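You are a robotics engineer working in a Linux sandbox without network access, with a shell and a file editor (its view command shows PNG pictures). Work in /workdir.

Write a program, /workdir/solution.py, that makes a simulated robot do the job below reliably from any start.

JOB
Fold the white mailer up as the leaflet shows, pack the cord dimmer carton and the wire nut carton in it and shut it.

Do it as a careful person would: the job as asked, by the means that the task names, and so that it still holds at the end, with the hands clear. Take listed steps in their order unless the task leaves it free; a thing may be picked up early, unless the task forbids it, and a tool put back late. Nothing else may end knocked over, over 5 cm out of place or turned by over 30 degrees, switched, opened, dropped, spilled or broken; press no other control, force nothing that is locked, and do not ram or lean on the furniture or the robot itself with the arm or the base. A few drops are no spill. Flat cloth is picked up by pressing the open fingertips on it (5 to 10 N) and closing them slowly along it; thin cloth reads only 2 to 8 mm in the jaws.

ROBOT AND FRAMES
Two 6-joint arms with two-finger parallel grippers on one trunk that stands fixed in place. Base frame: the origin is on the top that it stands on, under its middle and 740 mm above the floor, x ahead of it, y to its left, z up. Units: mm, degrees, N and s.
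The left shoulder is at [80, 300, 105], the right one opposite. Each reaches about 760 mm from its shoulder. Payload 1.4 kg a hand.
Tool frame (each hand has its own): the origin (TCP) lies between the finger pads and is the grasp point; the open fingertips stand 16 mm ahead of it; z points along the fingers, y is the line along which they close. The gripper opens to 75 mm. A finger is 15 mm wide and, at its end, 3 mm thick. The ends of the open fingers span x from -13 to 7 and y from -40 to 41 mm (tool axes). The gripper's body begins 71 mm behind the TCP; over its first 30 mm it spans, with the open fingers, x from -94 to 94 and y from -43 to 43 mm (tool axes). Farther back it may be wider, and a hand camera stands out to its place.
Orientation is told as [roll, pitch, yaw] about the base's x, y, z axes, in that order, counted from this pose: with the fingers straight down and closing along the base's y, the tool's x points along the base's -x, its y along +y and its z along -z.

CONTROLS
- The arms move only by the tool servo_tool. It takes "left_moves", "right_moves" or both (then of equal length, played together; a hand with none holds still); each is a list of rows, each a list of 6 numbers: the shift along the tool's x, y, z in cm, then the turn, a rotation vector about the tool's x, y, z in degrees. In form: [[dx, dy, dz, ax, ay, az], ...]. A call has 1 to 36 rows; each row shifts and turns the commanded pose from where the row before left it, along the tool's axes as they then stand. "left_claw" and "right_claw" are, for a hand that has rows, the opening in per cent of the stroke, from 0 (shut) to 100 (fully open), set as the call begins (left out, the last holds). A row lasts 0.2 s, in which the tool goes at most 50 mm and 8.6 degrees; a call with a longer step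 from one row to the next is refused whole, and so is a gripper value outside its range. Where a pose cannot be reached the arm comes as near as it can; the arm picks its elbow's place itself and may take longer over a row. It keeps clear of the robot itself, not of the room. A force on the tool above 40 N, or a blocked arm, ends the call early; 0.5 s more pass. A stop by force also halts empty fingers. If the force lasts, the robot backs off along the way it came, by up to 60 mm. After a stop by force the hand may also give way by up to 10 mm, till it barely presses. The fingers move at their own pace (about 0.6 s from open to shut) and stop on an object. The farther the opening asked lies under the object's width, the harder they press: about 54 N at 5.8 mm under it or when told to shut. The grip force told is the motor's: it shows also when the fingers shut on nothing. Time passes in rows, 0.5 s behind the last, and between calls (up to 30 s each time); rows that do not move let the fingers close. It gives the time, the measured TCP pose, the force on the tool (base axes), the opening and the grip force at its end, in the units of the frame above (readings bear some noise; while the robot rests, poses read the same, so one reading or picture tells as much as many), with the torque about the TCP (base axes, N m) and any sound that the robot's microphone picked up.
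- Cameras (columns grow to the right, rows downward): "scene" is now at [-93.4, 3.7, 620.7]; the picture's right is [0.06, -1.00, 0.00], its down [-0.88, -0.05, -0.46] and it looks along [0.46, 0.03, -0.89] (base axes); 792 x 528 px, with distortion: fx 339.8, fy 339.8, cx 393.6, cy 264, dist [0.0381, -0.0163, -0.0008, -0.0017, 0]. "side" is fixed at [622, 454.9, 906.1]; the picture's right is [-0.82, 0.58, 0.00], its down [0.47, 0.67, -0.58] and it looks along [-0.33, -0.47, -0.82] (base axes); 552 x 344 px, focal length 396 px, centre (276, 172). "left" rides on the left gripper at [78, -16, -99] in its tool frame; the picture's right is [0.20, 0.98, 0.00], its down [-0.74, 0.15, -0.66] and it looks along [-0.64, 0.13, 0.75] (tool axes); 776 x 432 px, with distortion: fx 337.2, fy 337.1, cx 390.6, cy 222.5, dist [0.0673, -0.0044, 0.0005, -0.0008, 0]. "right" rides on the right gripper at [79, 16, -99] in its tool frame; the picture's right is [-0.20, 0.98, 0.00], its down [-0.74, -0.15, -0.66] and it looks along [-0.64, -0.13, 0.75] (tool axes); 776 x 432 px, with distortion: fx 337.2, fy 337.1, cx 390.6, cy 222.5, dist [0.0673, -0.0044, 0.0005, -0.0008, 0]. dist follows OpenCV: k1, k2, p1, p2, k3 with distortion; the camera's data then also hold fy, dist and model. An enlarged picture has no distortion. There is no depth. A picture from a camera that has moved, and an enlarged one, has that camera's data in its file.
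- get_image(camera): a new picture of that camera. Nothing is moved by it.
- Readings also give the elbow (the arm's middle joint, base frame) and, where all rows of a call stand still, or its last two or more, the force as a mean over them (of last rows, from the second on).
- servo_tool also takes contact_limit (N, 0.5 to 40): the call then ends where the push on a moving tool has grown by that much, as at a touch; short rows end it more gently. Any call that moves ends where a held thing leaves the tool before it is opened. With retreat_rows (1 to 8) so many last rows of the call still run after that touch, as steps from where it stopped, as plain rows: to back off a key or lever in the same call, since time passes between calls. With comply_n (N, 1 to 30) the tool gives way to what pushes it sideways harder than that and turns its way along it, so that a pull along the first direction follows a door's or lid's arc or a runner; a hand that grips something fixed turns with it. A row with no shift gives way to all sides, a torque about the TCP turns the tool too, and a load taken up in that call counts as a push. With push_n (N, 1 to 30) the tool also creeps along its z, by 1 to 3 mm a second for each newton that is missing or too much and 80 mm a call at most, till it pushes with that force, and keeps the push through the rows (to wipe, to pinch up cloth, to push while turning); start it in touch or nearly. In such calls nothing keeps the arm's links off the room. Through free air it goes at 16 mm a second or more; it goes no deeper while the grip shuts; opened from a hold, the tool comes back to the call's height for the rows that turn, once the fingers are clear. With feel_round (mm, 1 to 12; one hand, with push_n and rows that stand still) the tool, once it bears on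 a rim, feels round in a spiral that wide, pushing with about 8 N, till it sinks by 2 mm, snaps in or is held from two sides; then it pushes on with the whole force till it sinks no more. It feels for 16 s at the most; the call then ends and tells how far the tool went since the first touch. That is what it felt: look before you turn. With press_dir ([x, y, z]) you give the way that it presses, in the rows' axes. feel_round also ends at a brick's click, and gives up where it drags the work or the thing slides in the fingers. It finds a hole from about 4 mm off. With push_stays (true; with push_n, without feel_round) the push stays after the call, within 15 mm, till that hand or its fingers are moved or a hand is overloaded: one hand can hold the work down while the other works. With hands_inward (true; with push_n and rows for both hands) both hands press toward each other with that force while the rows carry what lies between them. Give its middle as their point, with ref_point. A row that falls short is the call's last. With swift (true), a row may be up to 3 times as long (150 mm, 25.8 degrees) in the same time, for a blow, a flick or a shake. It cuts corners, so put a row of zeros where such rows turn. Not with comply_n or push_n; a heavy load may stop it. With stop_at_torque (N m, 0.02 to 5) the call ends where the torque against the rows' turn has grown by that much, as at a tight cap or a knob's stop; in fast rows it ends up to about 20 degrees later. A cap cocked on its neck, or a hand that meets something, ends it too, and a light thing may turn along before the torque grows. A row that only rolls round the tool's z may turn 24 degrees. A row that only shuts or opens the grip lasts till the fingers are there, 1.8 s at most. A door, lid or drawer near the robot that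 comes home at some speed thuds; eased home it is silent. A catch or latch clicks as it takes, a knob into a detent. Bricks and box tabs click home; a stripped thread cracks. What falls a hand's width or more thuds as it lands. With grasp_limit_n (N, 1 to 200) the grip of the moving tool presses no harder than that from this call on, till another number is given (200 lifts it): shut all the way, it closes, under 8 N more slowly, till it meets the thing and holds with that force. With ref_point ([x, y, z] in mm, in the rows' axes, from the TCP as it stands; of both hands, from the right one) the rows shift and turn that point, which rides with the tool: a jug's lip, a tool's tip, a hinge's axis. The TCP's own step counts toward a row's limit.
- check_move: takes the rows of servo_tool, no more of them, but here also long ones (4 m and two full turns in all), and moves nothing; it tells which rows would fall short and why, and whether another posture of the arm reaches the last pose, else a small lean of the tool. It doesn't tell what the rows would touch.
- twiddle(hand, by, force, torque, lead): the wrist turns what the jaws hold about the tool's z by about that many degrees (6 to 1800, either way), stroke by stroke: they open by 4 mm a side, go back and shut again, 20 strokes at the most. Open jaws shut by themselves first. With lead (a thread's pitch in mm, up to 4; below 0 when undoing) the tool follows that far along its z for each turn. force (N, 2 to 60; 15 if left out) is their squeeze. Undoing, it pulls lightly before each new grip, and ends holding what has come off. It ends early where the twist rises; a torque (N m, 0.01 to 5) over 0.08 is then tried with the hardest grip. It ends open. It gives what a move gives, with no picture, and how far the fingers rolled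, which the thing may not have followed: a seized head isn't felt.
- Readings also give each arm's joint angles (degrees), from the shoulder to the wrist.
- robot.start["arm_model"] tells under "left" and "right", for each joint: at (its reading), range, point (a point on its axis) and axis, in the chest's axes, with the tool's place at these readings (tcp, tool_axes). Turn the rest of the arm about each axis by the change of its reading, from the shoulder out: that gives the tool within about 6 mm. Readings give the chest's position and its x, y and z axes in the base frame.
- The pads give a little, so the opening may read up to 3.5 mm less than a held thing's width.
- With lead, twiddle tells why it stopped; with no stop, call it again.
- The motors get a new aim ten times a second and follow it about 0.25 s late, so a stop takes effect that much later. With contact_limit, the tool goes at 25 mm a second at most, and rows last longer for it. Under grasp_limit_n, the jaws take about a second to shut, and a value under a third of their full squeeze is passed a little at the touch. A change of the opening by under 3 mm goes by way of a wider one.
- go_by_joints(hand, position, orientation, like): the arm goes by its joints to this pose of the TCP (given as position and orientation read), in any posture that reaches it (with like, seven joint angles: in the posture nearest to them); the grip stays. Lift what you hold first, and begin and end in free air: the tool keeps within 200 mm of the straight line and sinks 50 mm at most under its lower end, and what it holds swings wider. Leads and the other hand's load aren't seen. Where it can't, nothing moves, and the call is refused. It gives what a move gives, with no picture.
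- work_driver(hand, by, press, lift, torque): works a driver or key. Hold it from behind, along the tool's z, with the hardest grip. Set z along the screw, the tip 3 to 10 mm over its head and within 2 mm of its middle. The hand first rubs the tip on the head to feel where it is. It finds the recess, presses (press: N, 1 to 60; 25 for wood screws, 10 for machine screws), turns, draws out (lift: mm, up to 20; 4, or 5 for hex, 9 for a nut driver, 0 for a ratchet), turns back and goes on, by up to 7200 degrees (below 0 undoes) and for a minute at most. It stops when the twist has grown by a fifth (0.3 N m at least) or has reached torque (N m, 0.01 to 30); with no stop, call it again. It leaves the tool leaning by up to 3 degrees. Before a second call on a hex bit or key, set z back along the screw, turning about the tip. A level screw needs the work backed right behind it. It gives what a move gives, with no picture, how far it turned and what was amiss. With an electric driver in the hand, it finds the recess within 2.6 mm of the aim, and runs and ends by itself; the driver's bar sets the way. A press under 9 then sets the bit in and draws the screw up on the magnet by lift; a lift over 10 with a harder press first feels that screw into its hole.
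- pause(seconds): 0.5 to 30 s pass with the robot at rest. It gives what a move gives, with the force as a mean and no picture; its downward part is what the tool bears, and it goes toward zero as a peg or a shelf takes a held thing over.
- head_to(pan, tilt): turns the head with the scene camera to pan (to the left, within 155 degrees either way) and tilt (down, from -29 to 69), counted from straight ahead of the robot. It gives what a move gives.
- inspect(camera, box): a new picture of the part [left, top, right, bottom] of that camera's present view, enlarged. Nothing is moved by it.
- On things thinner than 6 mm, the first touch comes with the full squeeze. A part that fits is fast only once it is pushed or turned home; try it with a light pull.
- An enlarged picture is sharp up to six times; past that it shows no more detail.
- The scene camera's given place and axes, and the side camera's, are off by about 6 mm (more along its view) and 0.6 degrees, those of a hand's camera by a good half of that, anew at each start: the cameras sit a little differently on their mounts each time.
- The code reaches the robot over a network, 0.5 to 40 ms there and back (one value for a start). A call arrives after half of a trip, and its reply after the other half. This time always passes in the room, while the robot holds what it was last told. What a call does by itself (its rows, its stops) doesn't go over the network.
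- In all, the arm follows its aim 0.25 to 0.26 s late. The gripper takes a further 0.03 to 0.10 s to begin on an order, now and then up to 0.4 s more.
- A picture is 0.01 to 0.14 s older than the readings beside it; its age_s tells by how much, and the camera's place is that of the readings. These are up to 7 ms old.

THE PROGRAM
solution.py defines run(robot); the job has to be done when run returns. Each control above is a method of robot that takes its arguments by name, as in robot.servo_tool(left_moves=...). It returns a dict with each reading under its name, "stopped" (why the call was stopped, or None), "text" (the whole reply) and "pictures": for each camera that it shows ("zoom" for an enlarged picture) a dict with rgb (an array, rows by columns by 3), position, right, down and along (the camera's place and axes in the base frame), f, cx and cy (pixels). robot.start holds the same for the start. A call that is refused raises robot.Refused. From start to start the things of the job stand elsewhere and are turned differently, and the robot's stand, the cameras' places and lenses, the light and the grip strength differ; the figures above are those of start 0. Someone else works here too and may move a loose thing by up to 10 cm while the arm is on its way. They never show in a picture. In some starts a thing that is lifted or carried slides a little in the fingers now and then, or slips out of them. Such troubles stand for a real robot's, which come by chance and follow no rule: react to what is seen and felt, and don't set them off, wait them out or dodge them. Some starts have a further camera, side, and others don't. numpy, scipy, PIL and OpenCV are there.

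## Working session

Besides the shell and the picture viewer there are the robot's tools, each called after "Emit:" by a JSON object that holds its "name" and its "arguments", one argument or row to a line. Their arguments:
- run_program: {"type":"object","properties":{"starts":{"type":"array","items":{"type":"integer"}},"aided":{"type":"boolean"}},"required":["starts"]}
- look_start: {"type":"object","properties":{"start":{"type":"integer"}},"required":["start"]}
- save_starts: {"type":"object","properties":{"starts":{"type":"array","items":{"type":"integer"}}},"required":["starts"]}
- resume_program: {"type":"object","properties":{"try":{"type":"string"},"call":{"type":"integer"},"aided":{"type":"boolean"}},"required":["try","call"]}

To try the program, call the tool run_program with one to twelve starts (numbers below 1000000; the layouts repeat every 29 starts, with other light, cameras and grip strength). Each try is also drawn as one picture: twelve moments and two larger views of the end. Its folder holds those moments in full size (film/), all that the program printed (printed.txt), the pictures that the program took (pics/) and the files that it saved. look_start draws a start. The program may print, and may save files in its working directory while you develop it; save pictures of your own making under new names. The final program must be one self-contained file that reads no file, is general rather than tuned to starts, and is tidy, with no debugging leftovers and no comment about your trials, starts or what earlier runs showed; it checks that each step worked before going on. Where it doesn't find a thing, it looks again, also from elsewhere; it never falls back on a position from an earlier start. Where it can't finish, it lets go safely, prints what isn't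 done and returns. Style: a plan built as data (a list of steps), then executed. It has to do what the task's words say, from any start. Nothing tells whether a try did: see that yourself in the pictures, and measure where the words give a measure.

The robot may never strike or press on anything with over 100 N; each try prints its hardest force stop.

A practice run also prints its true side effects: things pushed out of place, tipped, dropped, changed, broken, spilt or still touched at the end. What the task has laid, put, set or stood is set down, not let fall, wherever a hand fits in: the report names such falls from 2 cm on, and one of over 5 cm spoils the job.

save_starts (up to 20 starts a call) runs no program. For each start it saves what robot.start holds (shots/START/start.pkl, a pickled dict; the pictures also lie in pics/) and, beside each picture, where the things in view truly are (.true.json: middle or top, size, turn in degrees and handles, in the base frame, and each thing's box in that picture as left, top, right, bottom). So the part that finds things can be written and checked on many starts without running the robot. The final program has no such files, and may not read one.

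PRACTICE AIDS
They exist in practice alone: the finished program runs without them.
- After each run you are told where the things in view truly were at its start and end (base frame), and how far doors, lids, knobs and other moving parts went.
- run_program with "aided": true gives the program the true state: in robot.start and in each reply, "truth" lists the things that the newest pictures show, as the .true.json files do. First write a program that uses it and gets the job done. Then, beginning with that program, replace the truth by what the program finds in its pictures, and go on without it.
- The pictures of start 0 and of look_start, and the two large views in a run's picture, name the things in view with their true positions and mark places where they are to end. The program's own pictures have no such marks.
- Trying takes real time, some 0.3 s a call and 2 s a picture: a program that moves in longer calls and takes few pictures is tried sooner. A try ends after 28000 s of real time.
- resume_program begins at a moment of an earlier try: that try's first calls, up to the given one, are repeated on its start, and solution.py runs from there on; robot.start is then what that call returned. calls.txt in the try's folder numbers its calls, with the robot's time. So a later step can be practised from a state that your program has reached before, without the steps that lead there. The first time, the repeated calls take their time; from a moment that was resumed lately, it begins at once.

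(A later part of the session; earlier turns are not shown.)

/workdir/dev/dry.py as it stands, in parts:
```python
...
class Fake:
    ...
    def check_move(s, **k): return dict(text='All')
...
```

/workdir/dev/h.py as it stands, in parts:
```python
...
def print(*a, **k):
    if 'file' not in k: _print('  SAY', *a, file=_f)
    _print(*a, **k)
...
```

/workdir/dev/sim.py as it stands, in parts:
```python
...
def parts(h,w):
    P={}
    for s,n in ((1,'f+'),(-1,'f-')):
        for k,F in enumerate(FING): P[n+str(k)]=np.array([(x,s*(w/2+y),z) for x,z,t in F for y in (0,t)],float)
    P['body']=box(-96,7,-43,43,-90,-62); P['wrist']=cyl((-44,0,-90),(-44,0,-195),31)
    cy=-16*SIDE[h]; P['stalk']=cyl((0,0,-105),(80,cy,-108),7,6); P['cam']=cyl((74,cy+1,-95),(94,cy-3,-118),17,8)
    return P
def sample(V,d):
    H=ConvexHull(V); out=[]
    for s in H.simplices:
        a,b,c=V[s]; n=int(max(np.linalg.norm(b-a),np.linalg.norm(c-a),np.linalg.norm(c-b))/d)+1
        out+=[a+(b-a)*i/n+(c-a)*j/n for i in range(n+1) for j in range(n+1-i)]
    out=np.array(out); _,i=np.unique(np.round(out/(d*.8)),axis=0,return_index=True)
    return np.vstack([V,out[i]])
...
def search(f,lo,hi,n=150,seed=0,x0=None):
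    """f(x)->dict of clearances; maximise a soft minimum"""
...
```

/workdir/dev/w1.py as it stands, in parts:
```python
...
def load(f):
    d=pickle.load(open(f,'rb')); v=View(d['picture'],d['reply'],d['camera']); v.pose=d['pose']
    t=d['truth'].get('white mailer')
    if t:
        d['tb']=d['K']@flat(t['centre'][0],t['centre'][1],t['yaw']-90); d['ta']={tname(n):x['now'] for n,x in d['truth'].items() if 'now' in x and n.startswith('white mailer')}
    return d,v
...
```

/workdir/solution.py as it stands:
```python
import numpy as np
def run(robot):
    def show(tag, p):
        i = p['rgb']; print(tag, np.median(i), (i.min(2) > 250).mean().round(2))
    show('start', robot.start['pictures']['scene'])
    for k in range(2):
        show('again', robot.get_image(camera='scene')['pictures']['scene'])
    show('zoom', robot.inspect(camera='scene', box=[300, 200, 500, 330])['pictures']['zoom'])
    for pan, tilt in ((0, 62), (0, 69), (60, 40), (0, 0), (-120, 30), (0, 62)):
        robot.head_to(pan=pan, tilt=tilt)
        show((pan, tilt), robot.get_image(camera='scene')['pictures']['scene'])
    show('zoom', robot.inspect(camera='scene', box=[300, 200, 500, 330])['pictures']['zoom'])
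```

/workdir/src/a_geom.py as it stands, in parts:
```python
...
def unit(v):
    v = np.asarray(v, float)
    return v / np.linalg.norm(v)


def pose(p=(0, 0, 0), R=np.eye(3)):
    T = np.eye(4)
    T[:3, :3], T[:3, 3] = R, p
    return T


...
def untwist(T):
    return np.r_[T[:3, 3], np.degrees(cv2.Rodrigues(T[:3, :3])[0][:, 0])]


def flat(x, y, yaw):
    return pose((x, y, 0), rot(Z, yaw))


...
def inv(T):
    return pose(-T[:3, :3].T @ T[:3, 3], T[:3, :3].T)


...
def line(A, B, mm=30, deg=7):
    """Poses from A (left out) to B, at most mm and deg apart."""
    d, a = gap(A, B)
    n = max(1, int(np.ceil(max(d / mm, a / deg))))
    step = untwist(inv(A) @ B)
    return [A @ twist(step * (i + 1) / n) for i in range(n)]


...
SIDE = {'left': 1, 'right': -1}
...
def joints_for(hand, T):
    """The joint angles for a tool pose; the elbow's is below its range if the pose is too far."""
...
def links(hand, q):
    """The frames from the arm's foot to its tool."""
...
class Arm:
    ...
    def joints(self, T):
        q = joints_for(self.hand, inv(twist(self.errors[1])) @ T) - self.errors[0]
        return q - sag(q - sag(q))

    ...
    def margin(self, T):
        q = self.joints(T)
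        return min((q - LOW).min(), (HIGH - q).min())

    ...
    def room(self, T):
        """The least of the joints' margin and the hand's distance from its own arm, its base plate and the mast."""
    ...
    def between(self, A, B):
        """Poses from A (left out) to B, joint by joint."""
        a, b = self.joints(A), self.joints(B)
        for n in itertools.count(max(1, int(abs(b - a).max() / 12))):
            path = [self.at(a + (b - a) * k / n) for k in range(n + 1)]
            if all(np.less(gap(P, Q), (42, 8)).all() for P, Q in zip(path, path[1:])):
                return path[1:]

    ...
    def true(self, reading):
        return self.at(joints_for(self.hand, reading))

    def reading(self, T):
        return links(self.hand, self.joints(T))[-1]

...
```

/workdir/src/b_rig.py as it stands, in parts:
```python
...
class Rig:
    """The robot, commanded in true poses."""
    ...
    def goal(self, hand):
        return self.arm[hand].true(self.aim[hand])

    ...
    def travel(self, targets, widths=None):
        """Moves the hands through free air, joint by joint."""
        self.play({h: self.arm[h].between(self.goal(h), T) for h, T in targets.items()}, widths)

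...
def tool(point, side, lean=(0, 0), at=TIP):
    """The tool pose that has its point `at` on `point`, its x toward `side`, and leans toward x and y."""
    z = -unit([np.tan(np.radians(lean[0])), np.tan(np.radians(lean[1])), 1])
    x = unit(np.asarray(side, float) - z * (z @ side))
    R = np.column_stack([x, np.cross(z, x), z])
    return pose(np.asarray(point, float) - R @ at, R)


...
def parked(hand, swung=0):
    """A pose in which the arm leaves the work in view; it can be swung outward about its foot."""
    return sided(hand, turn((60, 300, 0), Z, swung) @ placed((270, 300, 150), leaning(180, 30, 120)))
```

```bash
cd /workdir; for s in 108 109 114; do echo "=== $s"; awk '/STEP (3|4|17|18) /{p=1} /STEP (5|19) /{p=0} p' runs/077_start$s/log.txt | grep -v ANCHOR | cut -c1-210 | grep -E "STEP|SPOT|MOVED|TEXT|SAY" | head -30; done
```

```text
=== 108
STEP 3 make room by the cord dimmer carton t=69.8
  SPOT scene cord None (array([114., 519.,   9.]), -145.0)
  SPOT scene cord None (array([114., 519.,   9.]), -145.0)
  SPOT left cord (array([116., 526.,   0.]), -143) (array([114., 519.,   9.]), -145.0)
STEP 4 make room by the wire nut carton t=75.8
  SPOT scene wire (array([ 163., -162.,    0.]), 116) (array([ 152., -165.,    9.]), 114.0)
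  SPOT right wire (array([ 163., -160.,    0.]), 114) (array([ 152., -165.,    9.]), 114.0)
   MOVED wire nut carton [162.0, -159.0, 9.0] [-28.0, -165.0, 9.0] -121.0 0
STEP 17 pack the cord dimmer carton t=555.9
  SPOT left cord (array([116., 525.,   0.]), -145) (array([113., 521.,   9.]), -145.0)
   MOVED cord dimmer carton [122.0, 526.0, 9.0] [276.0, 252.0, 29.0] 90.0 3
   MOVED cord dimmer carton [276.0, 252.0, 29.0] [275.0, 160.0, 9.0] 90.0 0
   TEXT stopped in row 12 (left hand): the held thing left the tool; the commanded pose is now the measured one
  SAY pack the cord dimmer carton: stopped in row 12 (left hand): the held thing left the tool; the commanded pose is now the measured one; trying again
  SPOT scene cord (array([276., 160.,   0.]), 92) (array([271., 158.,   9.]), 90.0)
  SPOT left cord (array([275., 159.,   0.]), 90) (array([271., 158.,   9.]), 90.0)
   MOVED cord dimmer carton [276.0, 160.0, 9.0] [277.0, 252.0, 33.0] 90.0 0
   MOVED cord dimmer carton [276.0, 252.0, 33.0] [274.0, 253.0, 9.0] 90.0 0
  SAY pack the cord dimmer carton: the mailer was moved; trying again
  SPOT scene cord (array([275., 252.,   0.]), 88) (array([269., 251.,   9.]), 90.0)
  SPOT left cord (array([274., 252.,   0.]), 90) (array([269., 251.,   9.]), 90.0)
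   MOVED cord dimmer carton [275.0, 253.0, 9.0] [297.0, 249.0, 35.0] 86.0 0
   MOVED cord dimmer carton [297.0, 249.0, 35.0] [291.0, -1.0, 53.0] 86.0 0
   MOVED cord dimmer carton [291.0, -1.0, 53.0] [291.0, -1.0, 12.0] 86.0 0
STEP 18 pack the wire nut carton t=613.8
  SPOT right wire (array([ -30., -169.,    0.]), -120) (array([ -27., -171.,    9.]), -121.0)
   TEXT right hand out of reach, approached as far as the arm can: row 1 (row 1: the arm would meet the robot's body; short by 9.0 mm and 0.0 degrees)
  SAY pack the wire nut carton: an arm fell short of its pose; trying again
  SPOT scene wire (array([ -29., -168.,    0.]), -120) (array([ -27., -171.,    9.]), -121.0)
  SPOT right wire (array([ -29., -170.,    0.]), -120) (array([ -27., -171.,    9.]), -121.0)
=== 109
STEP 3 make room by the cord dimmer carton t=62.7
  SPOT scene cord (array([228., 362.,   0.]), 41) (array([228., 364.,   9.]), 42.0)
  SPOT left cord (array([230., 365.,   0.]), 41) (array([228., 364.,   9.]), 42.0)
STEP 4 make room by the wire nut carton t=78.5
  SPOT scene wire (array([ 170., -418.,    0.]), -84) (array([ 176., -417.,    9.]), -84.0)
  SPOT right wire (array([ 169., -423.,    0.]), -84) (array([ 176., -417.,    9.]), -84.0)
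STEP 17 pack the cord dimmer carton t=546.8
  SPOT left cord (array([226., 360.,   0.]), 150) (array([219., 354.,   9.]), 151.0)
   MOVED cord dimmer carton [223.0, 355.0, 9.0] [148.0, 316.0, 9.0] 150.0 0
  SAY pack the cord dimmer carton: the cord dimmer carton is not in the fingers; trying again
  SPOT scene cord (array([146., 320.,   0.]), 150) (array([144., 315.,   9.]), 150.0)
   TEXT left hand out of reach, approached as far as the arm can: row 11 (row 11: the arm would meet the robot's body; short by 14.0 mm and 3.0 degrees)
  SAY pack the cord dimmer carton: an arm fell short of its pose; trying again
  SPOT scene cord (array([146., 320.,   0.]), 150) (array([144., 315.,   9.]), 150.0)
   TEXT left hand out of reach, approached as far as the arm can: row 11 (row 11: the arm would meet the robot's body; short by 16.0 mm and 3.0 degrees)
  SAY Stopped: an arm fell short of its pose.
=== 114
STEP 3 make room by the cord dimmer carton t=66.2
  SPOT scene cord None (array([163., 647.,   9.]), -107.0)
  SPOT scene cord None (array([163., 647.,   9.]), -107.0)
  SPOT left cord (array([183., 643.,   0.]), 77) (array([163., 647.,   9.]), -107.0)
STEP 4 make room by the wire nut carton t=72.6
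  SPOT scene wire (array([124., -71.,   0.]), 158) (array([119., -72.,   9.]), 157.0)
  SPOT right wire (array([122., -68.,   0.]), 158) (array([119., -72.,   9.]), 157.0)
   MOVED wire nut carton [123.0, -69.0, 9.0] [189.0, -291.0, 11.0] -120.0 1
STEP 17 pack the cord dimmer carton t=539.8
  SPOT left cord (array([169., 652.,   0.]), -107) (array([174., 649.,   9.]), -107.0)
   MOVED cord dimmer carton [169.0, 648.0, 9.0] [281.0, 247.0, 35.0] 90.0 1
   MOVED cord dimmer carton [281.0, 247.0, 35.0] [285.0, -4.0, 56.0] 90.0 1
   MOVED cord dimmer carton [285.0, -4.0, 56.0] [285.0, -2.0, 14.0] 90.0 1
STEP 18 pack the wire nut carton t=567.5
  SPOT right wire (array([ 189., -290.,    0.]), -120) (array([ 186., -290.,    9.]), -120.0)
   MOVED wire nut carton [189.0, -291.0, 9.0] [162.0, -238.0, 9.0] -120.0 0
   TEXT stopped in row 4 (right hand): the force on the tool passed its limit at 58 N (the readings are from after the stop); the commanded pose is now the measured one
   TEXT stopped in row 2 (right hand): the force on the tool passed its limit at 46 N (the readings are from after the stop); the commanded pose is now the measured one
  SAY pack the wire nut carton: stopped in row 2 (right hand): the force on the tool passed its limit at 46 N (the readings are from after the stop); the commanded pose is now the measured one; trying again
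  SPOT scene wire (array([ 160., -238.,    0.]), -120) (array([ 159., -238.,    9.]), -120.0)
   TEXT right hand out of reach, approached as far as the arm can: row 4 (row 4: the arm would meet the robot's body; short by 3.0 mm and 1.0 degrees)
  SAY pack the wire nut carton: an arm fell short of its pose; trying again
  SPOT scene wire (array([ 160., -238.,    0.]), -120) (array([ 159., -238.,    9.]), -120.0)
   TEXT right hand out of reach, approached as far as the arm can: row 4 (row 4: the arm would meet the robot's body; short by 4.0 mm and 1.0 degrees)
  SAY Stopped: an arm fell short of its pose.
```

```bash
cd /workdir; grep -rl "check_move" --include=*.py . | head; grep -rh "check_move" runs/*/calls.txt | head -3; cat dev/sim.py | head -60
```

```text
./dev/dry.py
./dev/f3.py
./dev/d.py
./runs/064_start1/solution.py
./runs/044_start1/solution.py
./runs/025_start1/solution.py
./runs/057_start1/solution.py
./runs/060_start1/solution.py
./runs/047_start1/solution.py
./runs/045_start1/solution.py
2 3.4 s check_move
3 3.5 s check_move
4 3.5 s check_move
for f in ('a_geom','b_rig','c_card'): exec(open('/workdir/src/%s.py'%f).read())
from scipy.spatial import ConvexHull, cKDTree
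import itertools
np.set_printoptions(precision=1,suppress=True,linewidth=170)
def box(x0,x1,y0,y1,z0,z1): return np.array(list(itertools.product((x0,x1),(y0,y1),(z0,z1))),float)
def cyl(a,b,r,n=10):
    a,b=np.array(a,float),np.array(b,float); t=unit(b-a); u=unit(np.cross(t,[.3,.5,.81])); v=np.cross(t,u)
    return np.array([p+r*(np.cos(k)*u+np.sin(k)*v) for p in (a,b) for k in np.arange(n)*2*np.pi/n])
FING=[[(7,16,2),(-4,16,2),(7,-12,7),(-29,-12,7)],[(7,-12,7),(-29,-12,7),(7,-42,17),(-56,-42,17)],[(7,-42,17),(-56,-42,17),(7,-60,26),(-96,-58,26)]]
def parts(h,w):
    P={}
    for s,n in ((1,'f+'),(-1,'f-')):
        for k,F in enumerate(FING): P[n+str(k)]=np.array([(x,s*(w/2+y),z) for x,z,t in F for y in (0,t)],float)
    P['body']=box(-96,7,-43,43,-90,-62); P['wrist']=cyl((-44,0,-90),(-44,0,-195),31)
    cy=-16*SIDE[h]; P['stalk']=cyl((0,0,-105),(80,cy,-108),7,6); P['cam']=cyl((74,cy+1,-95),(94,cy-3,-118),17,8)
    return P
def sample(V,d):
    H=ConvexHull(V); out=[]
    for s in H.simplices:
        a,b,c=V[s]; n=int(max(np.linalg.norm(b-a),np.linalg.norm(c-a),np.linalg.norm(c-b))/d)+1
        out+=[a+(b-a)*i/n+(c-a)*j/n for i in range(n+1) for j in range(n+1-i)]
    out=np.array(out); _,i=np.unique(np.round(out/(d*.8)),axis=0,return_index=True)
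    return np.vstack([V,out[i]])
_c={}
def cloud(h,w):
    k=(h,round(w))
    if k not in _c:
        P=parts(h,w); S={n:sample(V,3.5 if n[-1]=='0' else 7) for n,V in P.items()}
        _c[k]=(np.vstack(list(S.values())),np.array([n for n,v in S.items() for _ in v]))
    return _c[k]
def armpts(h,T):
    F=links(h,joints_for(h,T)); o=[f[:3,3] for f in F]
    return np.vstack([np.linspace(o[1],o[2],10),np.linspace(o[2],o[3],10),np.linspace(o[3],o[4],4),apply(F[3],np.linspace((0,0,74),(-75,0,80),5)),apply(F[3],np.linspace((-40,0,20),(-60,0,-20),2))])
PL={}
for n,(_,_,_,o) in PANELS.items():
    o=np.array(o,float); E=ConvexHull(o).equations; PL[n]=E
def pdist(n,F,P):
    q=apply(inv(F),P); d=(q[:,:2]@PL[n][:,:2].T+PL[n][:,2]).max(1); z=abs(q[:,2]-1.5)-1.5
    return np.where((d>0)&(z>0),np.hypot(d,z),np.maximum(d,z))
def clear(h,T,w,M,ang,skip=(),tips=(),other=None):
    """smallest clearances: dict name->(mm,part). tips: panels that the finger ends may touch"""
    P,N=cloud(h,w); tipm=(P[:,2]>-13); P=apply(T,P); out={}; A=armpts(h,T)
    for n,F in folded(ang).items():
        if n in skip: continue
        d=pdist(n,M@F,P)
        if n in tips: d=d+tipm*50
        i=d.argmin(); out[n]=(d[i],N[i]); da=pdist(n,M@F,A).min()-36
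        if da<d[i]: out[n]=(da,'arm')
    z=P[:,2]+tipm*50; i=z.argmin(); out['table']=(z[i],N[i])
    Q=np.vstack([P,A]); r=np.r_[np.zeros(len(P)),np.full(len(A),36)]
    out['mast']=((np.hypot(Q[:,0]+np.maximum(Q[:,2]-60,0)*.15,Q[:,1])-np.where(Q[:,2]<90,50,22)-r).min()-15,'')
    out['joints']=(Arm(h).margin(T),'')
    if other is not None:
        oh='left' if h=='right' else 'right'; P2=apply(other[0],cloud(oh,other[1])[0][::2]); A2=armpts(oh,other[0])
        t=cKDTree(P2); out['hand']=(min(t.query(P[::3])[0].min(),t.query(A)[0].min()-36,cKDTree(P).query(A2)[0].min()-36,cKDTree(A).query(A2)[0].min()-80)-10,'')
    return out
def worst(c,n=3): return ' '.join('%s:%.0f%s'%(k,v[0],'/'+v[1] if v[1] else '') for k,v in sorted(c.items(),key=lambda kv:kv[1][0])[:n])
def shapes(M,ang,hands):
    S=[]
    for n,F in folded(ang).items():
```

```bash
cd /workdir; grep -n -B3 -A10 "check_move" runs/064_start1/solution.py | head -50; cat dev/f3.py; cat dev/dry2.py
```

```text
401-def checked(robot):
402-    st = robot.servo_tool
403-    def f(**k):
404:        r = robot.check_move(**{n: v for n, v in k.items() if n.endswith('_moves')})
405-        if 'short' in r['text'] and not r['text'].startswith('All'): print('  CHECK', r['text'][:400].replace('\n', ' | '))
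406-        return st(**k)
407-    robot.servo_tool = f
408-
409-HOME = {h: tool([340, 340 * s, 110], -X) for h, s in SIDE.items()}
410-def drag(g, M, goal, depth=3):
411-    P = {h: tool([0, 118 * s, 3], -X, (0, 0)) for h, s in SIDE.items()}
412-    g.travel({h: raised(M @ P[h], 60) for h in SIDE}, {h: 30 for h in SIDE})
413-    g.go_both({h: raised(M @ P[h], -depth) for h in SIDE})
414-    path = line(M, goal, 12, 3)
def run(robot):
    g = rig1(robot); rng = np.random.default_rng(0); res = []
    for L, w in ((tool([330, 40, 60], -X), 0), (tool([330, 40, 60], Y, (-30, 20)), 75), (tool([300, 20, 50], toward(235), (-20, 30)), 0)):
        g.travel({'left': L}, {'left': w})
        n = 0
        while n < 90:
            T = placed([rng.uniform(200, 420), rng.uniform(-40, 60), rng.uniform(10, 130)], leaning(rng.uniform(150, 330), rng.uniform(0, 50), rng.uniform(60, 310)))
            if g.arm['right'].margin(T) < 5: continue
            T0 = pose((0, -260, 0)) @ T
            if g.arm['right'].margin(T0) < 5: continue
            a, b = g.arm['right'].joints(g.goal('right')), g.arm['right'].joints(T0)
            path = [g.arm['right'].at(a + (b - a) * k / 6) for k in range(1, 7)] + line(T0, T, 9, 7)
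            if min(g.arm['right'].margin(P) for P in path) < 2: continue
            rd = [g.aim['right']] + [g.arm['right'].reading(P) for P in path]
            r = robot.check_move(right_moves=[[float(v) for v in untwist(inv(A) @ B) * [.1, .1, .1, 1, 1, 1]] for A, B in zip(rd, rd[1:])])
            res.append((g.aim['left'], read_pose(g.reply, 'left'), w, rd[1:], r['text'])); n += 1
            if len(res) < 3: print(r['text'][:500], list(r))
    pickle.dump(res, open('chk.pkl', 'wb'))
# kinematic dry run of the whole plan on layouts: python3 dev/dry2.py [upto] layouts...
import sys, traceback
exec(open('/workdir/dev/L.py').read())
class Fake:
    class Refused(Exception): pass
    def __init__(s, start):
        s.T = {h: read_pose(start, h) for h in SIDE}; s.w = {h: 75 for h in SIDE}; s.t = 0; s.n = 0; s.start = s.rep(); s.held = 2.2; s.track = []
    def rep(s):
        r = dict(t=s.t, stopped=None, text='click')
        for h, T in s.T.items():
            r[h + '_position'] = T[:3, 3]; r[h + '_orientation'] = Rotation.from_matrix(T[:3, :3] @ np.diag([-1., 1, -1])).as_euler('xyz', degrees=True)
            r[h + '_width'] = s.w[h]; r[h + '_joint angles'] = [0] * 7; r[h + '_ft_force'] = np.zeros(3); r[h + '_grasp_force'] = 57
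        return r
    def servo_tool(s, **k):
        for h in s.T:
            if h + '_claw' in k: s.w[h] = max(s.held, k[h + '_claw'] * .75)
            for row in k.get(h + '_moves', []):
                assert np.linalg.norm(row[:3]) <= 5.001 and np.linalg.norm(row[3:]) <= 8.601, ('row too long', row)
                s.T[h] = s.T[h] @ twist(np.array(row) * [10, 10, 10, 1, 1, 1]); s.track.append((h, s.T[h], s.w[h], s.step))
        s.t += .5 + .2 * max(len(k.get(h + '_moves', [])) for h in s.T); s.n += 1
        return s.rep()
    def pause(s, seconds): s.t += seconds; return s.rep()
    def go_by_joints(s, **k): return s.rep()
    def head_to(s, **k): return s.rep()
_pk = Counter()
def packed(job, name): _pk[name] += 1; job.robot.held = 2.2; return _pk[name] % 2 == 0
_ld = Arm.loaded
def _loaded(s, T, *a): s.last = T, _ld(s, T, *a); return s.last[1]
Arm.loaded = _loaded
class Dry(Job):
    def now(s, h):
        T = super().now(h); L = getattr(s.arm[h], 'last', None)
        return L[0] if L and gap(T, L[1])[0] < 1 else T
    def view(s, *a, **k): return None
    def look(s, expected=()): dict.update(s.angles, expected)
    def confirm(s): pass
    def close_view(s): return None
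    def find_carton(s, name): s.park(0); return s.C[name]
    def map_table(s, v): pass
    def spot(s, view, name, guess, radius): s.robot.held = CARTONS[name].size[1]; s.cur = name; return guess
    def grip(s, hand, width, force=200, rows=3):
        if force == 13: s.robot.held = 68
        super().grip(hand, width, force, rows)
        if width > 50 and getattr(s, 'cur', None):
            s.C[s.cur] = level(s.goal(hand) @ pose((0,0,16))); print('   put', s.cur[:4], s.C[s.cur][:2, 3].round(), round(yaw_of(s.C[s.cur]))); s.cur = None
        if force != 22: s.robot.held = 2.2
    def play(s, paths, *a, **k):
        for h, p in paths.items():
            m = [min(s.arm[h].margin(T), s.arm[h].room(T) + 8) for T in p]; i = int(np.argmin(m))
            if m[i] < 2.5:
                fr = [f for f in traceback.extract_stack() if f.name not in ('go', 'travel', 'go_both', 'grip', 'play', 'reach', 'steer')][-1]
                print('   margin %.1f room %.0f' % (s.arm[h].margin(p[i]), s.arm[h].room(p[i])), h, i, len(p), s.arm[h].joints(p[i]).round(), fr.name, fr.lineno)
        return super().play(paths, *a, **k)
def dry(i, steps, verbose=False):
    start = pickle.load(open('/workdir/shots/%d/start.pkl' % i, 'rb')); T = truth(i); f = Fake(start); job = Dry(f)
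    t = T['white mailer']; job.box = flat(*t['centre'][:2], t['yaw'] - 90)
    job.C = {n: flat(*T[n]['centre'][:2], T[n]['yaw']) for n in CARTONS}
    yy, xx = np.mgrid[:301, :301] * 5. - 750; xx += 150
    v = View(start['pictures']['scene'], start); Job.map_table(job, v)
    col = np.nonzero(job.table_top()[:, 150])[0].min(); row = np.nonzero(job.table_top()[130])[0].max()
    top = (xx <= xx[0, row]) & (yy >= yy[min(col, np.nonzero(job.table_top()[:, 120])[0].min()), 0]) & (xx > -100); job.bare |= top & ~job.seen & (np.hypot(xx - 60, abs(yy) - 300) > 150) & (yy < 400)
    print('layout', i, job.box[:2, 3], round(yaw_of(job.box)), [C[:2, 3] for C in job.C.values()])
    for step in steps:
        if step.action in (calibrate, find_blank): continue
        f.step = step.what; t0, c0 = f.t, time.time()
        try: perform(job, step)
        except Exception as e:
            print('   FAILED', step.what, repr(e))
            if not isinstance(e, (Stuck, Trouble)): traceback.print_exc()
            break
        if verbose or time.time() - c0 > 8: print('  %-45s %4.0f s  (cpu %.1f)' % (step.what, f.t - t0, time.time() - c0))
    return f
if __name__ == '__main__':
    if sys.argv[1] == 'all':
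        f = dry(int(sys.argv[2]), PLAN[:17] + [Step('x', lambda j: j.look({'left outer': 51, 'left top': 46, 'left inner': 62, 'right outer': 51, 'right top': 46, 'right inner': 62}))] + PLAN[15:] + [Step('x', lambda j: j.look({'lid': 54, 'flap': 40, 'back': 91})), PLAN[-1]], True); print(f.t, f.n); pickle.dump(f.track, open('/tmp/track.pkl', 'wb'))
    else:
        for i in sys.argv[1:]: dry(int(i), PLAN[:6] + ([Step('x', lambda j: (setattr(j, 'box', j.home), print('   edge', j.table_edge)))] + [s for s in PLAN if s.action is pack]))
```

```bash
cd /workdir; cat > dev/k1.py <<'E'
import pickle
def run(robot):
    g = Rig(robot); rng = np.random.default_rng(0); res = []
    g.travel({h: parked(h) for h in SIDE}, {h: 75 for h in SIDE})
    h = 'right'; arm = g.arm[h]
    while len(res) < 1100:
        p = rng.uniform((-90, -520), (260, -60))
        T = flat(*p, rng.uniform(0, 360)) @ tool((0, 0, rng.choice([5, 5, 30, 60])), X, (rng.choice([0, 0, 0, -12, 12, -22, 22]), 0))
        if arm.margin(T) < 2 or not -35 < arm.room(T) < 45: continue
        q = arm.joints(T); out = unit((T[:3, 3] - arm.foot) * [1, 1, 0])
        if np.linalg.norm(T[:2, 3] - arm.foot[:2]) > 260 and p[0] > 100: continue
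        far = None
        for d in ((0, 0, 90), out * 60 + 60 * Z, out * 120 + 40 * Z, (60, 0, 60), (120, 0, 40)):
            F = pose(d) @ T
            if arm.room(F) > 20: far = F; break
        if far is None: continue
        path = arm.between(g.goal(h), far)
        path = path[::-1][::max(1, len(path) // 20 + 1)][::-1] + line(far, T, 15)
        rd = [g.aim[h]] + [arm.reading(P) for P in path]
        try: r = robot.check_move(right_moves=[[float(v) for v in untwist(inv(A) @ B) * [.1, .1, .1, 1, 1, 1]] for A, B in zip(rd, rd[1:])])
        except robot.Refused as e: print(e); continue
        res.append((rd[1:], r['text']))
        if len(res) < 5: print(len(path), r['text'][:500], list(r))
    pickle.dump(res, open('chk.pkl', 'wb'))
E
./mk.sh src/a_geom.py src/b_rig.py dev/k1.py
```

```text
(no output)
```

Emit:
{"name": "run_program", "arguments": {
  "starts": [1],
  "aided": true
}}

```text
start 1: the program ran to its end; ended at 48 s after 1101 calls; force stops 0; side effects: none; picture: runs/079_start1/film.png
truly, at the start (base frame, mm): white mailer middle [296.0, 7.0, 2.0], turned 95.0 degrees; cord dimmer carton middle [250.0, 429.0, 9.0], turned 46.0 degrees; white mailer inside top [292.0, 7.0, 3.0], turned 95.0 degrees; wire nut carton middle [250.0, -322.0, 9.0], turned -56.0 degrees; white mailer left inner wall middle [314.0, -181.0, 2.0], turned to -0.0 degrees (shut 90.0, open 0.0); white mailer left wall top middle [311.0, -147.0, 2.0], turned to -0.0 degrees (shut 90.0, open 0.0); yellow t-shirt middle [50.0, 578.0, 35.0], its own corners (two of the hem, then the upper outer ends) [[77.0, 536.0, 1.0], [40.0, 576.0, 1.0], [77.0, 691.0, 1.0], [86.0, 608.0, 1.0]], the middle of its top edge [71.0, 610.0, 58.0], 16% lying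 open; white mailer left front ear middle [388.0, -92.0, 2.0], turned to -0.0 degrees (shut 90.0, open 0.0); white mailer left outer wall middle [308.0, -112.0, 2.0], turned to -0.0 degrees (shut 90.0, open 0.0); white mailer left back ear middle [225.0, -108.0, 2.0], turned to 0.0 degrees (shut 90.0, open 0.0); white mailer right inner wall middle [278.0, 195.0, 2.0], turned to -0.0 degrees (shut 90.0, open 0.0); white mailer front wall middle [378.0, 15.0, 2.0], turned to 0.0 degrees (shut 90.0, open 0.0); white mailer left lid wing middle [142.0, -108.0, 2.0], turned to 0.0 degrees (shut 90.0, open 0.0); white mailer right wall top middle [281.0, 161.0, 2.0], turned to -0.0 degrees (shut 90.0, open 0.0); white mailer back wall middle [213.0, -1.0, 2.0], turned to -0.0 degrees (shut 90.0, open 0.0); white mailer right outer wall middle [285.0, 127.0, 2.0], turned to -0.0 degrees (shut 90.0, open 0.0)
truly, at the end (base frame, mm): white mailer middle [296.0, 7.0, 2.0], turned 95.0 degrees; cord dimmer carton middle [250.0, 429.0, 9.0], turned 46.0 degrees; white mailer inside top [292.0, 7.0, 3.0], turned 95.0 degrees; wire nut carton middle [250.0, -322.0, 9.0], turned -56.0 degrees; white mailer right inner wall middle [278.0, 195.0, 2.0], turned to -0.0 degrees (shut 90.0, open 0.0); white mailer left inner wall middle [314.0, -181.0, 2.0], turned to -0.0 degrees (shut 90.0, open 0.0); white mailer right wall top middle [281.0, 161.0, 2.0], turned to -0.0 degrees (shut 90.0, open 0.0); white mailer left wall top middle [311.0, -147.0, 2.0], turned to -0.0 degrees (shut 90.0, open 0.0); white mailer right outer wall middle [285.0, 127.0, 2.0], turned to -0.0 degrees (shut 90.0, open 0.0); white mailer left outer wall middle [308.0, -112.0, 2.0], turned to -0.0 degrees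 (shut 90.0, open 0.0); white mailer left back ear middle [225.0, -108.0, 2.0], turned to 0.0 degrees (shut 90.0, open 0.0); white mailer right back ear middle [205.0, 107.0, 2.0], turned to 0.0 degrees (shut 90.0, open 0.0); white mailer right front ear middle [367.0, 122.0, 2.0], turned to -0.0 degrees (shut 90.0, open 0.0); white mailer left lid wing middle [142.0, -108.0, 2.0], turned to 0.0 degrees (shut 90.0, open 0.0); white mailer left front ear middle [388.0, -92.0, 2.0], turned to -0.0 degrees (shut 90.0, open 0.0); white mailer right lid wing middle [123.0, 91.0, 2.0], turned to 0.0 degrees (shut 90.0, open 0.0)
truly, parts that move: white mailer left inner wall turns from 90 (shut) to 0 (open) degrees: -0 at the start, -0 to -0 on the way, -0 at the end; white mailer left wall top turns from 90 (shut) to 0 (open) degrees: -0 at the start, -0 to -0 on the way, -0 at the end; white mailer left front ear turns from 90 (shut) to 0 (open) degrees: -0 at the start, -0 to -0 on the way, -0 at the end; white mailer left outer wall turns from 90 (shut) to 0 (open) degrees: -0 at the start, -0 to -0 on the way, -0 at the end; white mailer left back ear turns from 90 (shut) to 0 (open) degrees: 0 at the start, 0 to 0 on the way, 0 at the end; white mailer right inner wall turns from 90 (shut) to 0 (open) degrees: -0 at the start, -0 to -0 on the way, -0 at the end; white mailer front wall turns from 90 (shut) to 0 (open) degrees: 0 at the start, 0 to 0 on the way, 0 at the end; white mailer left lid wing turns from 90 (shut) to 0 (open) degrees: 0 at the start, 0 to 0 on the way, 0 at the end
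17 every row is in reach ['stopped', 'text', 'every row is in reach', 'truth', 'pictures']
24 every row is in reach ['stopped', 'text', 'every row is in reach', 'truth', 'pictures']
14 right hand would fall short: row 13, 14 (row 13: the arm would meet the robot's body; short by 14.0 mm and 0.0 degrees; no clear posture reaches the last pose from here; it does with the tool turned by [-6.0, 14.0, 0.0] degrees about the base axes) ['stopped', 'text', 'right hand would fall short', 'truth', 'pictures']
22 right hand would fall short: row 22 (row 22: the arm would meet the robot's body; short by 6.0 mm and 0.0 degrees; no clear posture reaches the last pose from here; it does with the tool turned by [14.0, -6.0, 0.0] degrees about the base axes) ['stopped', 'text', 'right hand would fall short', 'truth', 'pictures']
```

```bash
cd /workdir; cat > dev/k2.py <<'E'
exec(open('/workdir/dev/sim.py').read())
import pickle
res=pickle.load(open('/workdir/runs/079_start1/chk.pkl','rb')); arm=Arm('right')
D=[]  # (reading pose, bad)
why=Counter()
for rd,t in res:
    m=re.search(r'row (\d+)[^(]*\(row (\d+): ([^;]*);',t)
    if t.startswith('every'): D+=[(T,0) for T in rd[-3:]]
    else:
        k=int(m[2])-1; why[m[3]]+=1
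        if 'body' in m[3]:
            D+=[(rd[k],1)]+[(T,0) for T in rd[max(k-1,0):k]]
print(why,len(D))
pickle.dump(D,open('/tmp/D.pkl','wb'))
R=np.array([arm.room(arm.true(T)) for T,b in D]); B=np.array([b for T,b in D])
for lo in range(-40,50,5): m=(R>=lo)&(R<lo+5); print(lo,m.sum(),B[m].sum())
for (T,b),r in sorted(zip(D,R),key=lambda x:-x[1]*x[0][1])[:25]: print(round(r),T[:3,3],T[:3,0],T[:3,2],joints_for('right',T).round())
E
python3 dev/k2.py
```

```text
Counter({"the arm would meet the robot's body": 323}) 2977
-40 5 5
-35 16 9
-30 16 6
-25 34 16
-20 41 18
-15 86 43
-10 117 46
-5 121 40
0 163 40
5 199 36
10 195 31
15 190 15
20 281 8
25 563 5
30 664 0
35 249 0
40 32 0
45 0 0
30 [ -28.2 -444.7   30.2] [-0.9  0.3  0.4] [-0.4  0.1 -0.9] [-86. -13. 145.  55. 111. -69.]
29 [ 119.8 -463.    40.1] [ 0.9 -0.   0.4] [ 0.4 -0.  -0.9] [-105.  -17.  146.   57.   68.   76.]
29 [ 116.9 -468.2   31. ] [ 1.  -0.1  0.2] [ 0.2 -0.  -1. ] [-97. -21. 146.  55.  78.  89.]
27 [  54.1 -133.1   47.6] [-0.9  0.3  0.2] [-0.2  0.1 -1. ] [ 64. -23. 143.  61.  78.  83.]
26 [ -28.1 -464.6   20.2] [-0.9  0.1  0.4] [-0.4  0.  -0.9] [-85. -13. 148.  49. 112. -80.]
24 [  74.  -147.3   51.4] [-1.  -0.2 -0. ] [ 0.  0. -1.] [ 70. -21. 139.  62.  90.  61.]
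24 [  29.3 -151.2   51.4] [-0.8 -0.5 -0. ] [ 0.  0. -1.] [ 88. -21. 138.  62.  90.  55.]
24 [  70.7 -143.1   55.3] [-1.  0. -0.] [ 0.  0. -1.] [ 71. -23. 139.  64.  90.  72.]
23 [  90.7 -156.5   61.4] [ 0.7 -0.7 -0. ] [-0.  0. -1.] [ 91. -21. 136.  65.  90. -47.]
22 [  57.  -143.7   61.3] [ 1.  -0.1 -0.2] [-0.2  0.  -1. ] [ 94. -26. 138.  66.  78. -78.]
22 [ 118.9 -169.    50.9] [ 0.5 -0.8 -0. ] [ 0.  0. -1.] [ 78. -21. 138.  62.  90. -44.]
21 [ 105.3 -449.8   50.3] [1.  0.  0.2] [ 0.2 -0.  -1. ] [-102.  -24.  143.   63.   78.   77.]
20 [ 123.6 -434.    54.1] [0.8 0.4 0.4] [ 0.3  0.2 -0.9] [-100.  -12.  139.   66.   72.   54.]
20 [  89.5 -446.    48. ] [-0.9 -0.3 -0. ] [ 0. -0. -1.] [-62. -26. 142.  64.  90. -80.]
19 [  88.1 -151.    47.9] [-1.   0.1 -0.2] [ 0.2 -0.  -1. ] [ 76. -27. 141.  64. 102.  84.]
18 [  38.3 -445.8   46.4] [-0.9  0.5 -0. ] [ 0. -0. -1.] [-84. -21. 140.  61.  90. -55.]
18 [  39.9 -467.7   20.8] [ 0.9  0.1 -0.4] [-0.4 -0.1 -0.9] [-89. -22. 145.  53. 112.  81.]
18 [  80.  -456.2   40.9] [-0.9 -0.5  0.2] [-0.2 -0.1 -1. ] [-53. -24. 146.  60. 102. -81.]
17 [ 136.1 -171.4   38.7] [ 0.8 -0.5  0.2] [ 0.2 -0.1 -1. ] [ 87. -18. 142.  61. 101. -62.]
17 [  37.7 -452.8   43.5] [ 1.  -0.2 -0.2] [-0.2  0.  -1. ] [-101.  -25.  142.   64.  102.   91.]
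17 [  -0.8 -110.9   30.2] [-0.9  0.2  0.4] [-0.4  0.1 -0.9] [ 76. -17. 148.  48.  68.  91.]
17 [ 108.9 -447.1   45.1] [ 0.9 -0.   0.4] [ 0.4 -0.  -0.9] [-111.  -20.  146.   61.   69.   69.]
17 [   1.  -421.9   55.3] [-0.5  0.9 -0. ] [-0. -0. -1.] [-103.  -23.  139.   64.   90.  -43.]
17 [  27.5 -449.2   45.7] [ 0.9 -0.  -0.4] [-0.4  0.  -0.9] [-94. -26. 142.  64. 112.  89.]
16 [  27.7 -441.2   59.7] [ 1.  -0.2 -0. ] [-0. -0. -1.] [-120.  -27.  140.   67.   90.   74.]
```

```bash
cd /workdir; cat > dev/k3.py <<'E'
exec(open('/workdir/dev/sim.py').read())
import pickle
from scipy.optimize import minimize
D=pickle.load(open('/tmp/D.pkl','rb')); arm=Arm('right'); B=np.array([b for T,b in D])
Ts=np.array([T for T,b in D]); Q=np.array([joints_for('right',T) for T in Ts])
Fr=np.array([links('right',q) for q in Q])
names=['fing','body','wrist','cam']
def cloudp(y=45,x0=-96,x1=7,z0=-90,z1=-62):
    P=parts('right',75)
    return dict(fing=np.vstack([sample(P[k],20) for k in P if k[0]=='f']),body=sample(P['body'],25),wrist=sample(P['wrist'],25),cam=np.vstack([sample(P['cam'],25),P['stalk']]))
C=cloudp()
W={k:np.einsum('nij,pj->npi',Ts[:,:3,:3],v)+Ts[:,None,:3,3] for k,v in C.items()}
def loc(F,P): return np.einsum('nji,npj->npi',F[:,:3,:3],P-F[:,None,:3,3])
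def boxd(P,c,h): d=abs(P-c)-h; return (np.linalg.norm(np.maximum(d,0),axis=-1)+np.minimum(d.max(-1),0)).min(1)
def segd(P,a,b):
    w=np.subtract(b,a); t=np.clip((P-a)@w/(w@w),0,1); return np.linalg.norm(P-a-t[...,None]*w,axis=-1).min(1)
L0={k:loc(Fr[:,0],v) for k,v in W.items()}; L1={k:loc(Fr[:,1],v) for k,v in W.items()}
F={}
for k in names:
    F[k+' foot']=segd(W[k],arm.foot,arm.foot+80*Z); F[k+' sh']=segd(L0[k],np.array([20,-20,0.]),np.array([20,20,0.])); F[k+' up']=segd(L1[k],np.array([0,0,40.]),np.array([0,0,264.]))
    F[k+' plate']=boxd(W[k],arm.foot,PLATE); F[k+' mast']=segd(W[k],np.array(MAST[0],float),np.array(MAST[1],float))
for k,v in F.items(): print('%-12s'%k,'least among ok',np.sort(v[B==0])[:4],'bad below',(v[B==1]<np.sort(v[B==0])[1]).sum())
thr={k:np.sort(v[B==0])[1] for k,v in F.items()}
M=np.min([F[k]-thr[k] for k in F],0)
print('bad margins',np.sort(M[B==1])[::-1][:80])
pickle.dump((Ts,Q,Fr,B,W,L0,L1,M),open('/tmp/k3.pkl','wb'))
E
python3 dev/k3.py
```

```text
fing foot    least among ok [52.6 62.4 63.1 63.5] bad below 34
fing sh      least among ok [36.5 37.1 38.1 39.2] bad below 15
fing up      least among ok [58.4 62.6 65.2 66.4] bad below 10
fing plate   least among ok [3.8 4.8 7.3 7.7] bad below 3
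fing mast    least among ok [36.5 38.3 39.4 41. ] bad below 32
body foot    least among ok [63.7 63.8 72.9 73.2] bad below 0
body sh      least among ok [37.1 37.7 45.8 46.7] bad below 1
body up      least among ok [68.5 69.2 72.  75.7] bad below 4
body plate   least among ok [48.  50.7 53.1 57.3] bad below 1
body mast    least among ok [38.  38.8 39.2 42.2] bad below 24
wrist foot   least among ok [90.3 97.8 98.4 99.9] bad below 2
wrist sh     least among ok [67.4 72.  72.7 77.4] bad below 4
wrist up     least among ok [87.8 92.7 93.5 96.9] bad below 7
wrist plate  least among ok [88.3 90.2 91.1 92.5] bad below 1
wrist mast   least among ok [64.7 69.2 69.4 70.9] bad below 20
cam foot     least among ok [58.2 61.8 64.8 66.3] bad below 12
cam sh       least among ok [33.2 33.4 33.5 33.7] bad below 17
cam up       least among ok [37.4 37.5 41.5 42.4] bad below 9
cam plate    least among ok [62.4 62.4 62.5 63. ] bad below 0
cam mast     least among ok [30.7 34.2 36.7 47. ] bad below 2
bad margins [30.5 29.8 28.8 28.6 27.9 27.2 26.4 25.1 24.8 24.1 23.7 23.6 23.1 22.8 22.3 22.2 21.9 21.9 21.4 21.3 21.1 20.9 20.2 20.1 20.1 20.  19.9 19.9 19.9 19.4 19.2 18.9 18.9
 18.7 18.5 18.4 18.2 18.  17.8 17.7 17.1 17.  17.  16.9 16.8 16.7 16.6 16.5 16.5 16.3 16.3 16.2 16.1 16.  16.  15.4 15.4 15.4 15.  14.9 14.6 14.5 14.4 13.9 13.6 13.4
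 13.4 13.2 13.2 13.1 13.1 12.9 12.7 12.5 12.4 12.4 12.2 12.1 12.1 12. ]
```

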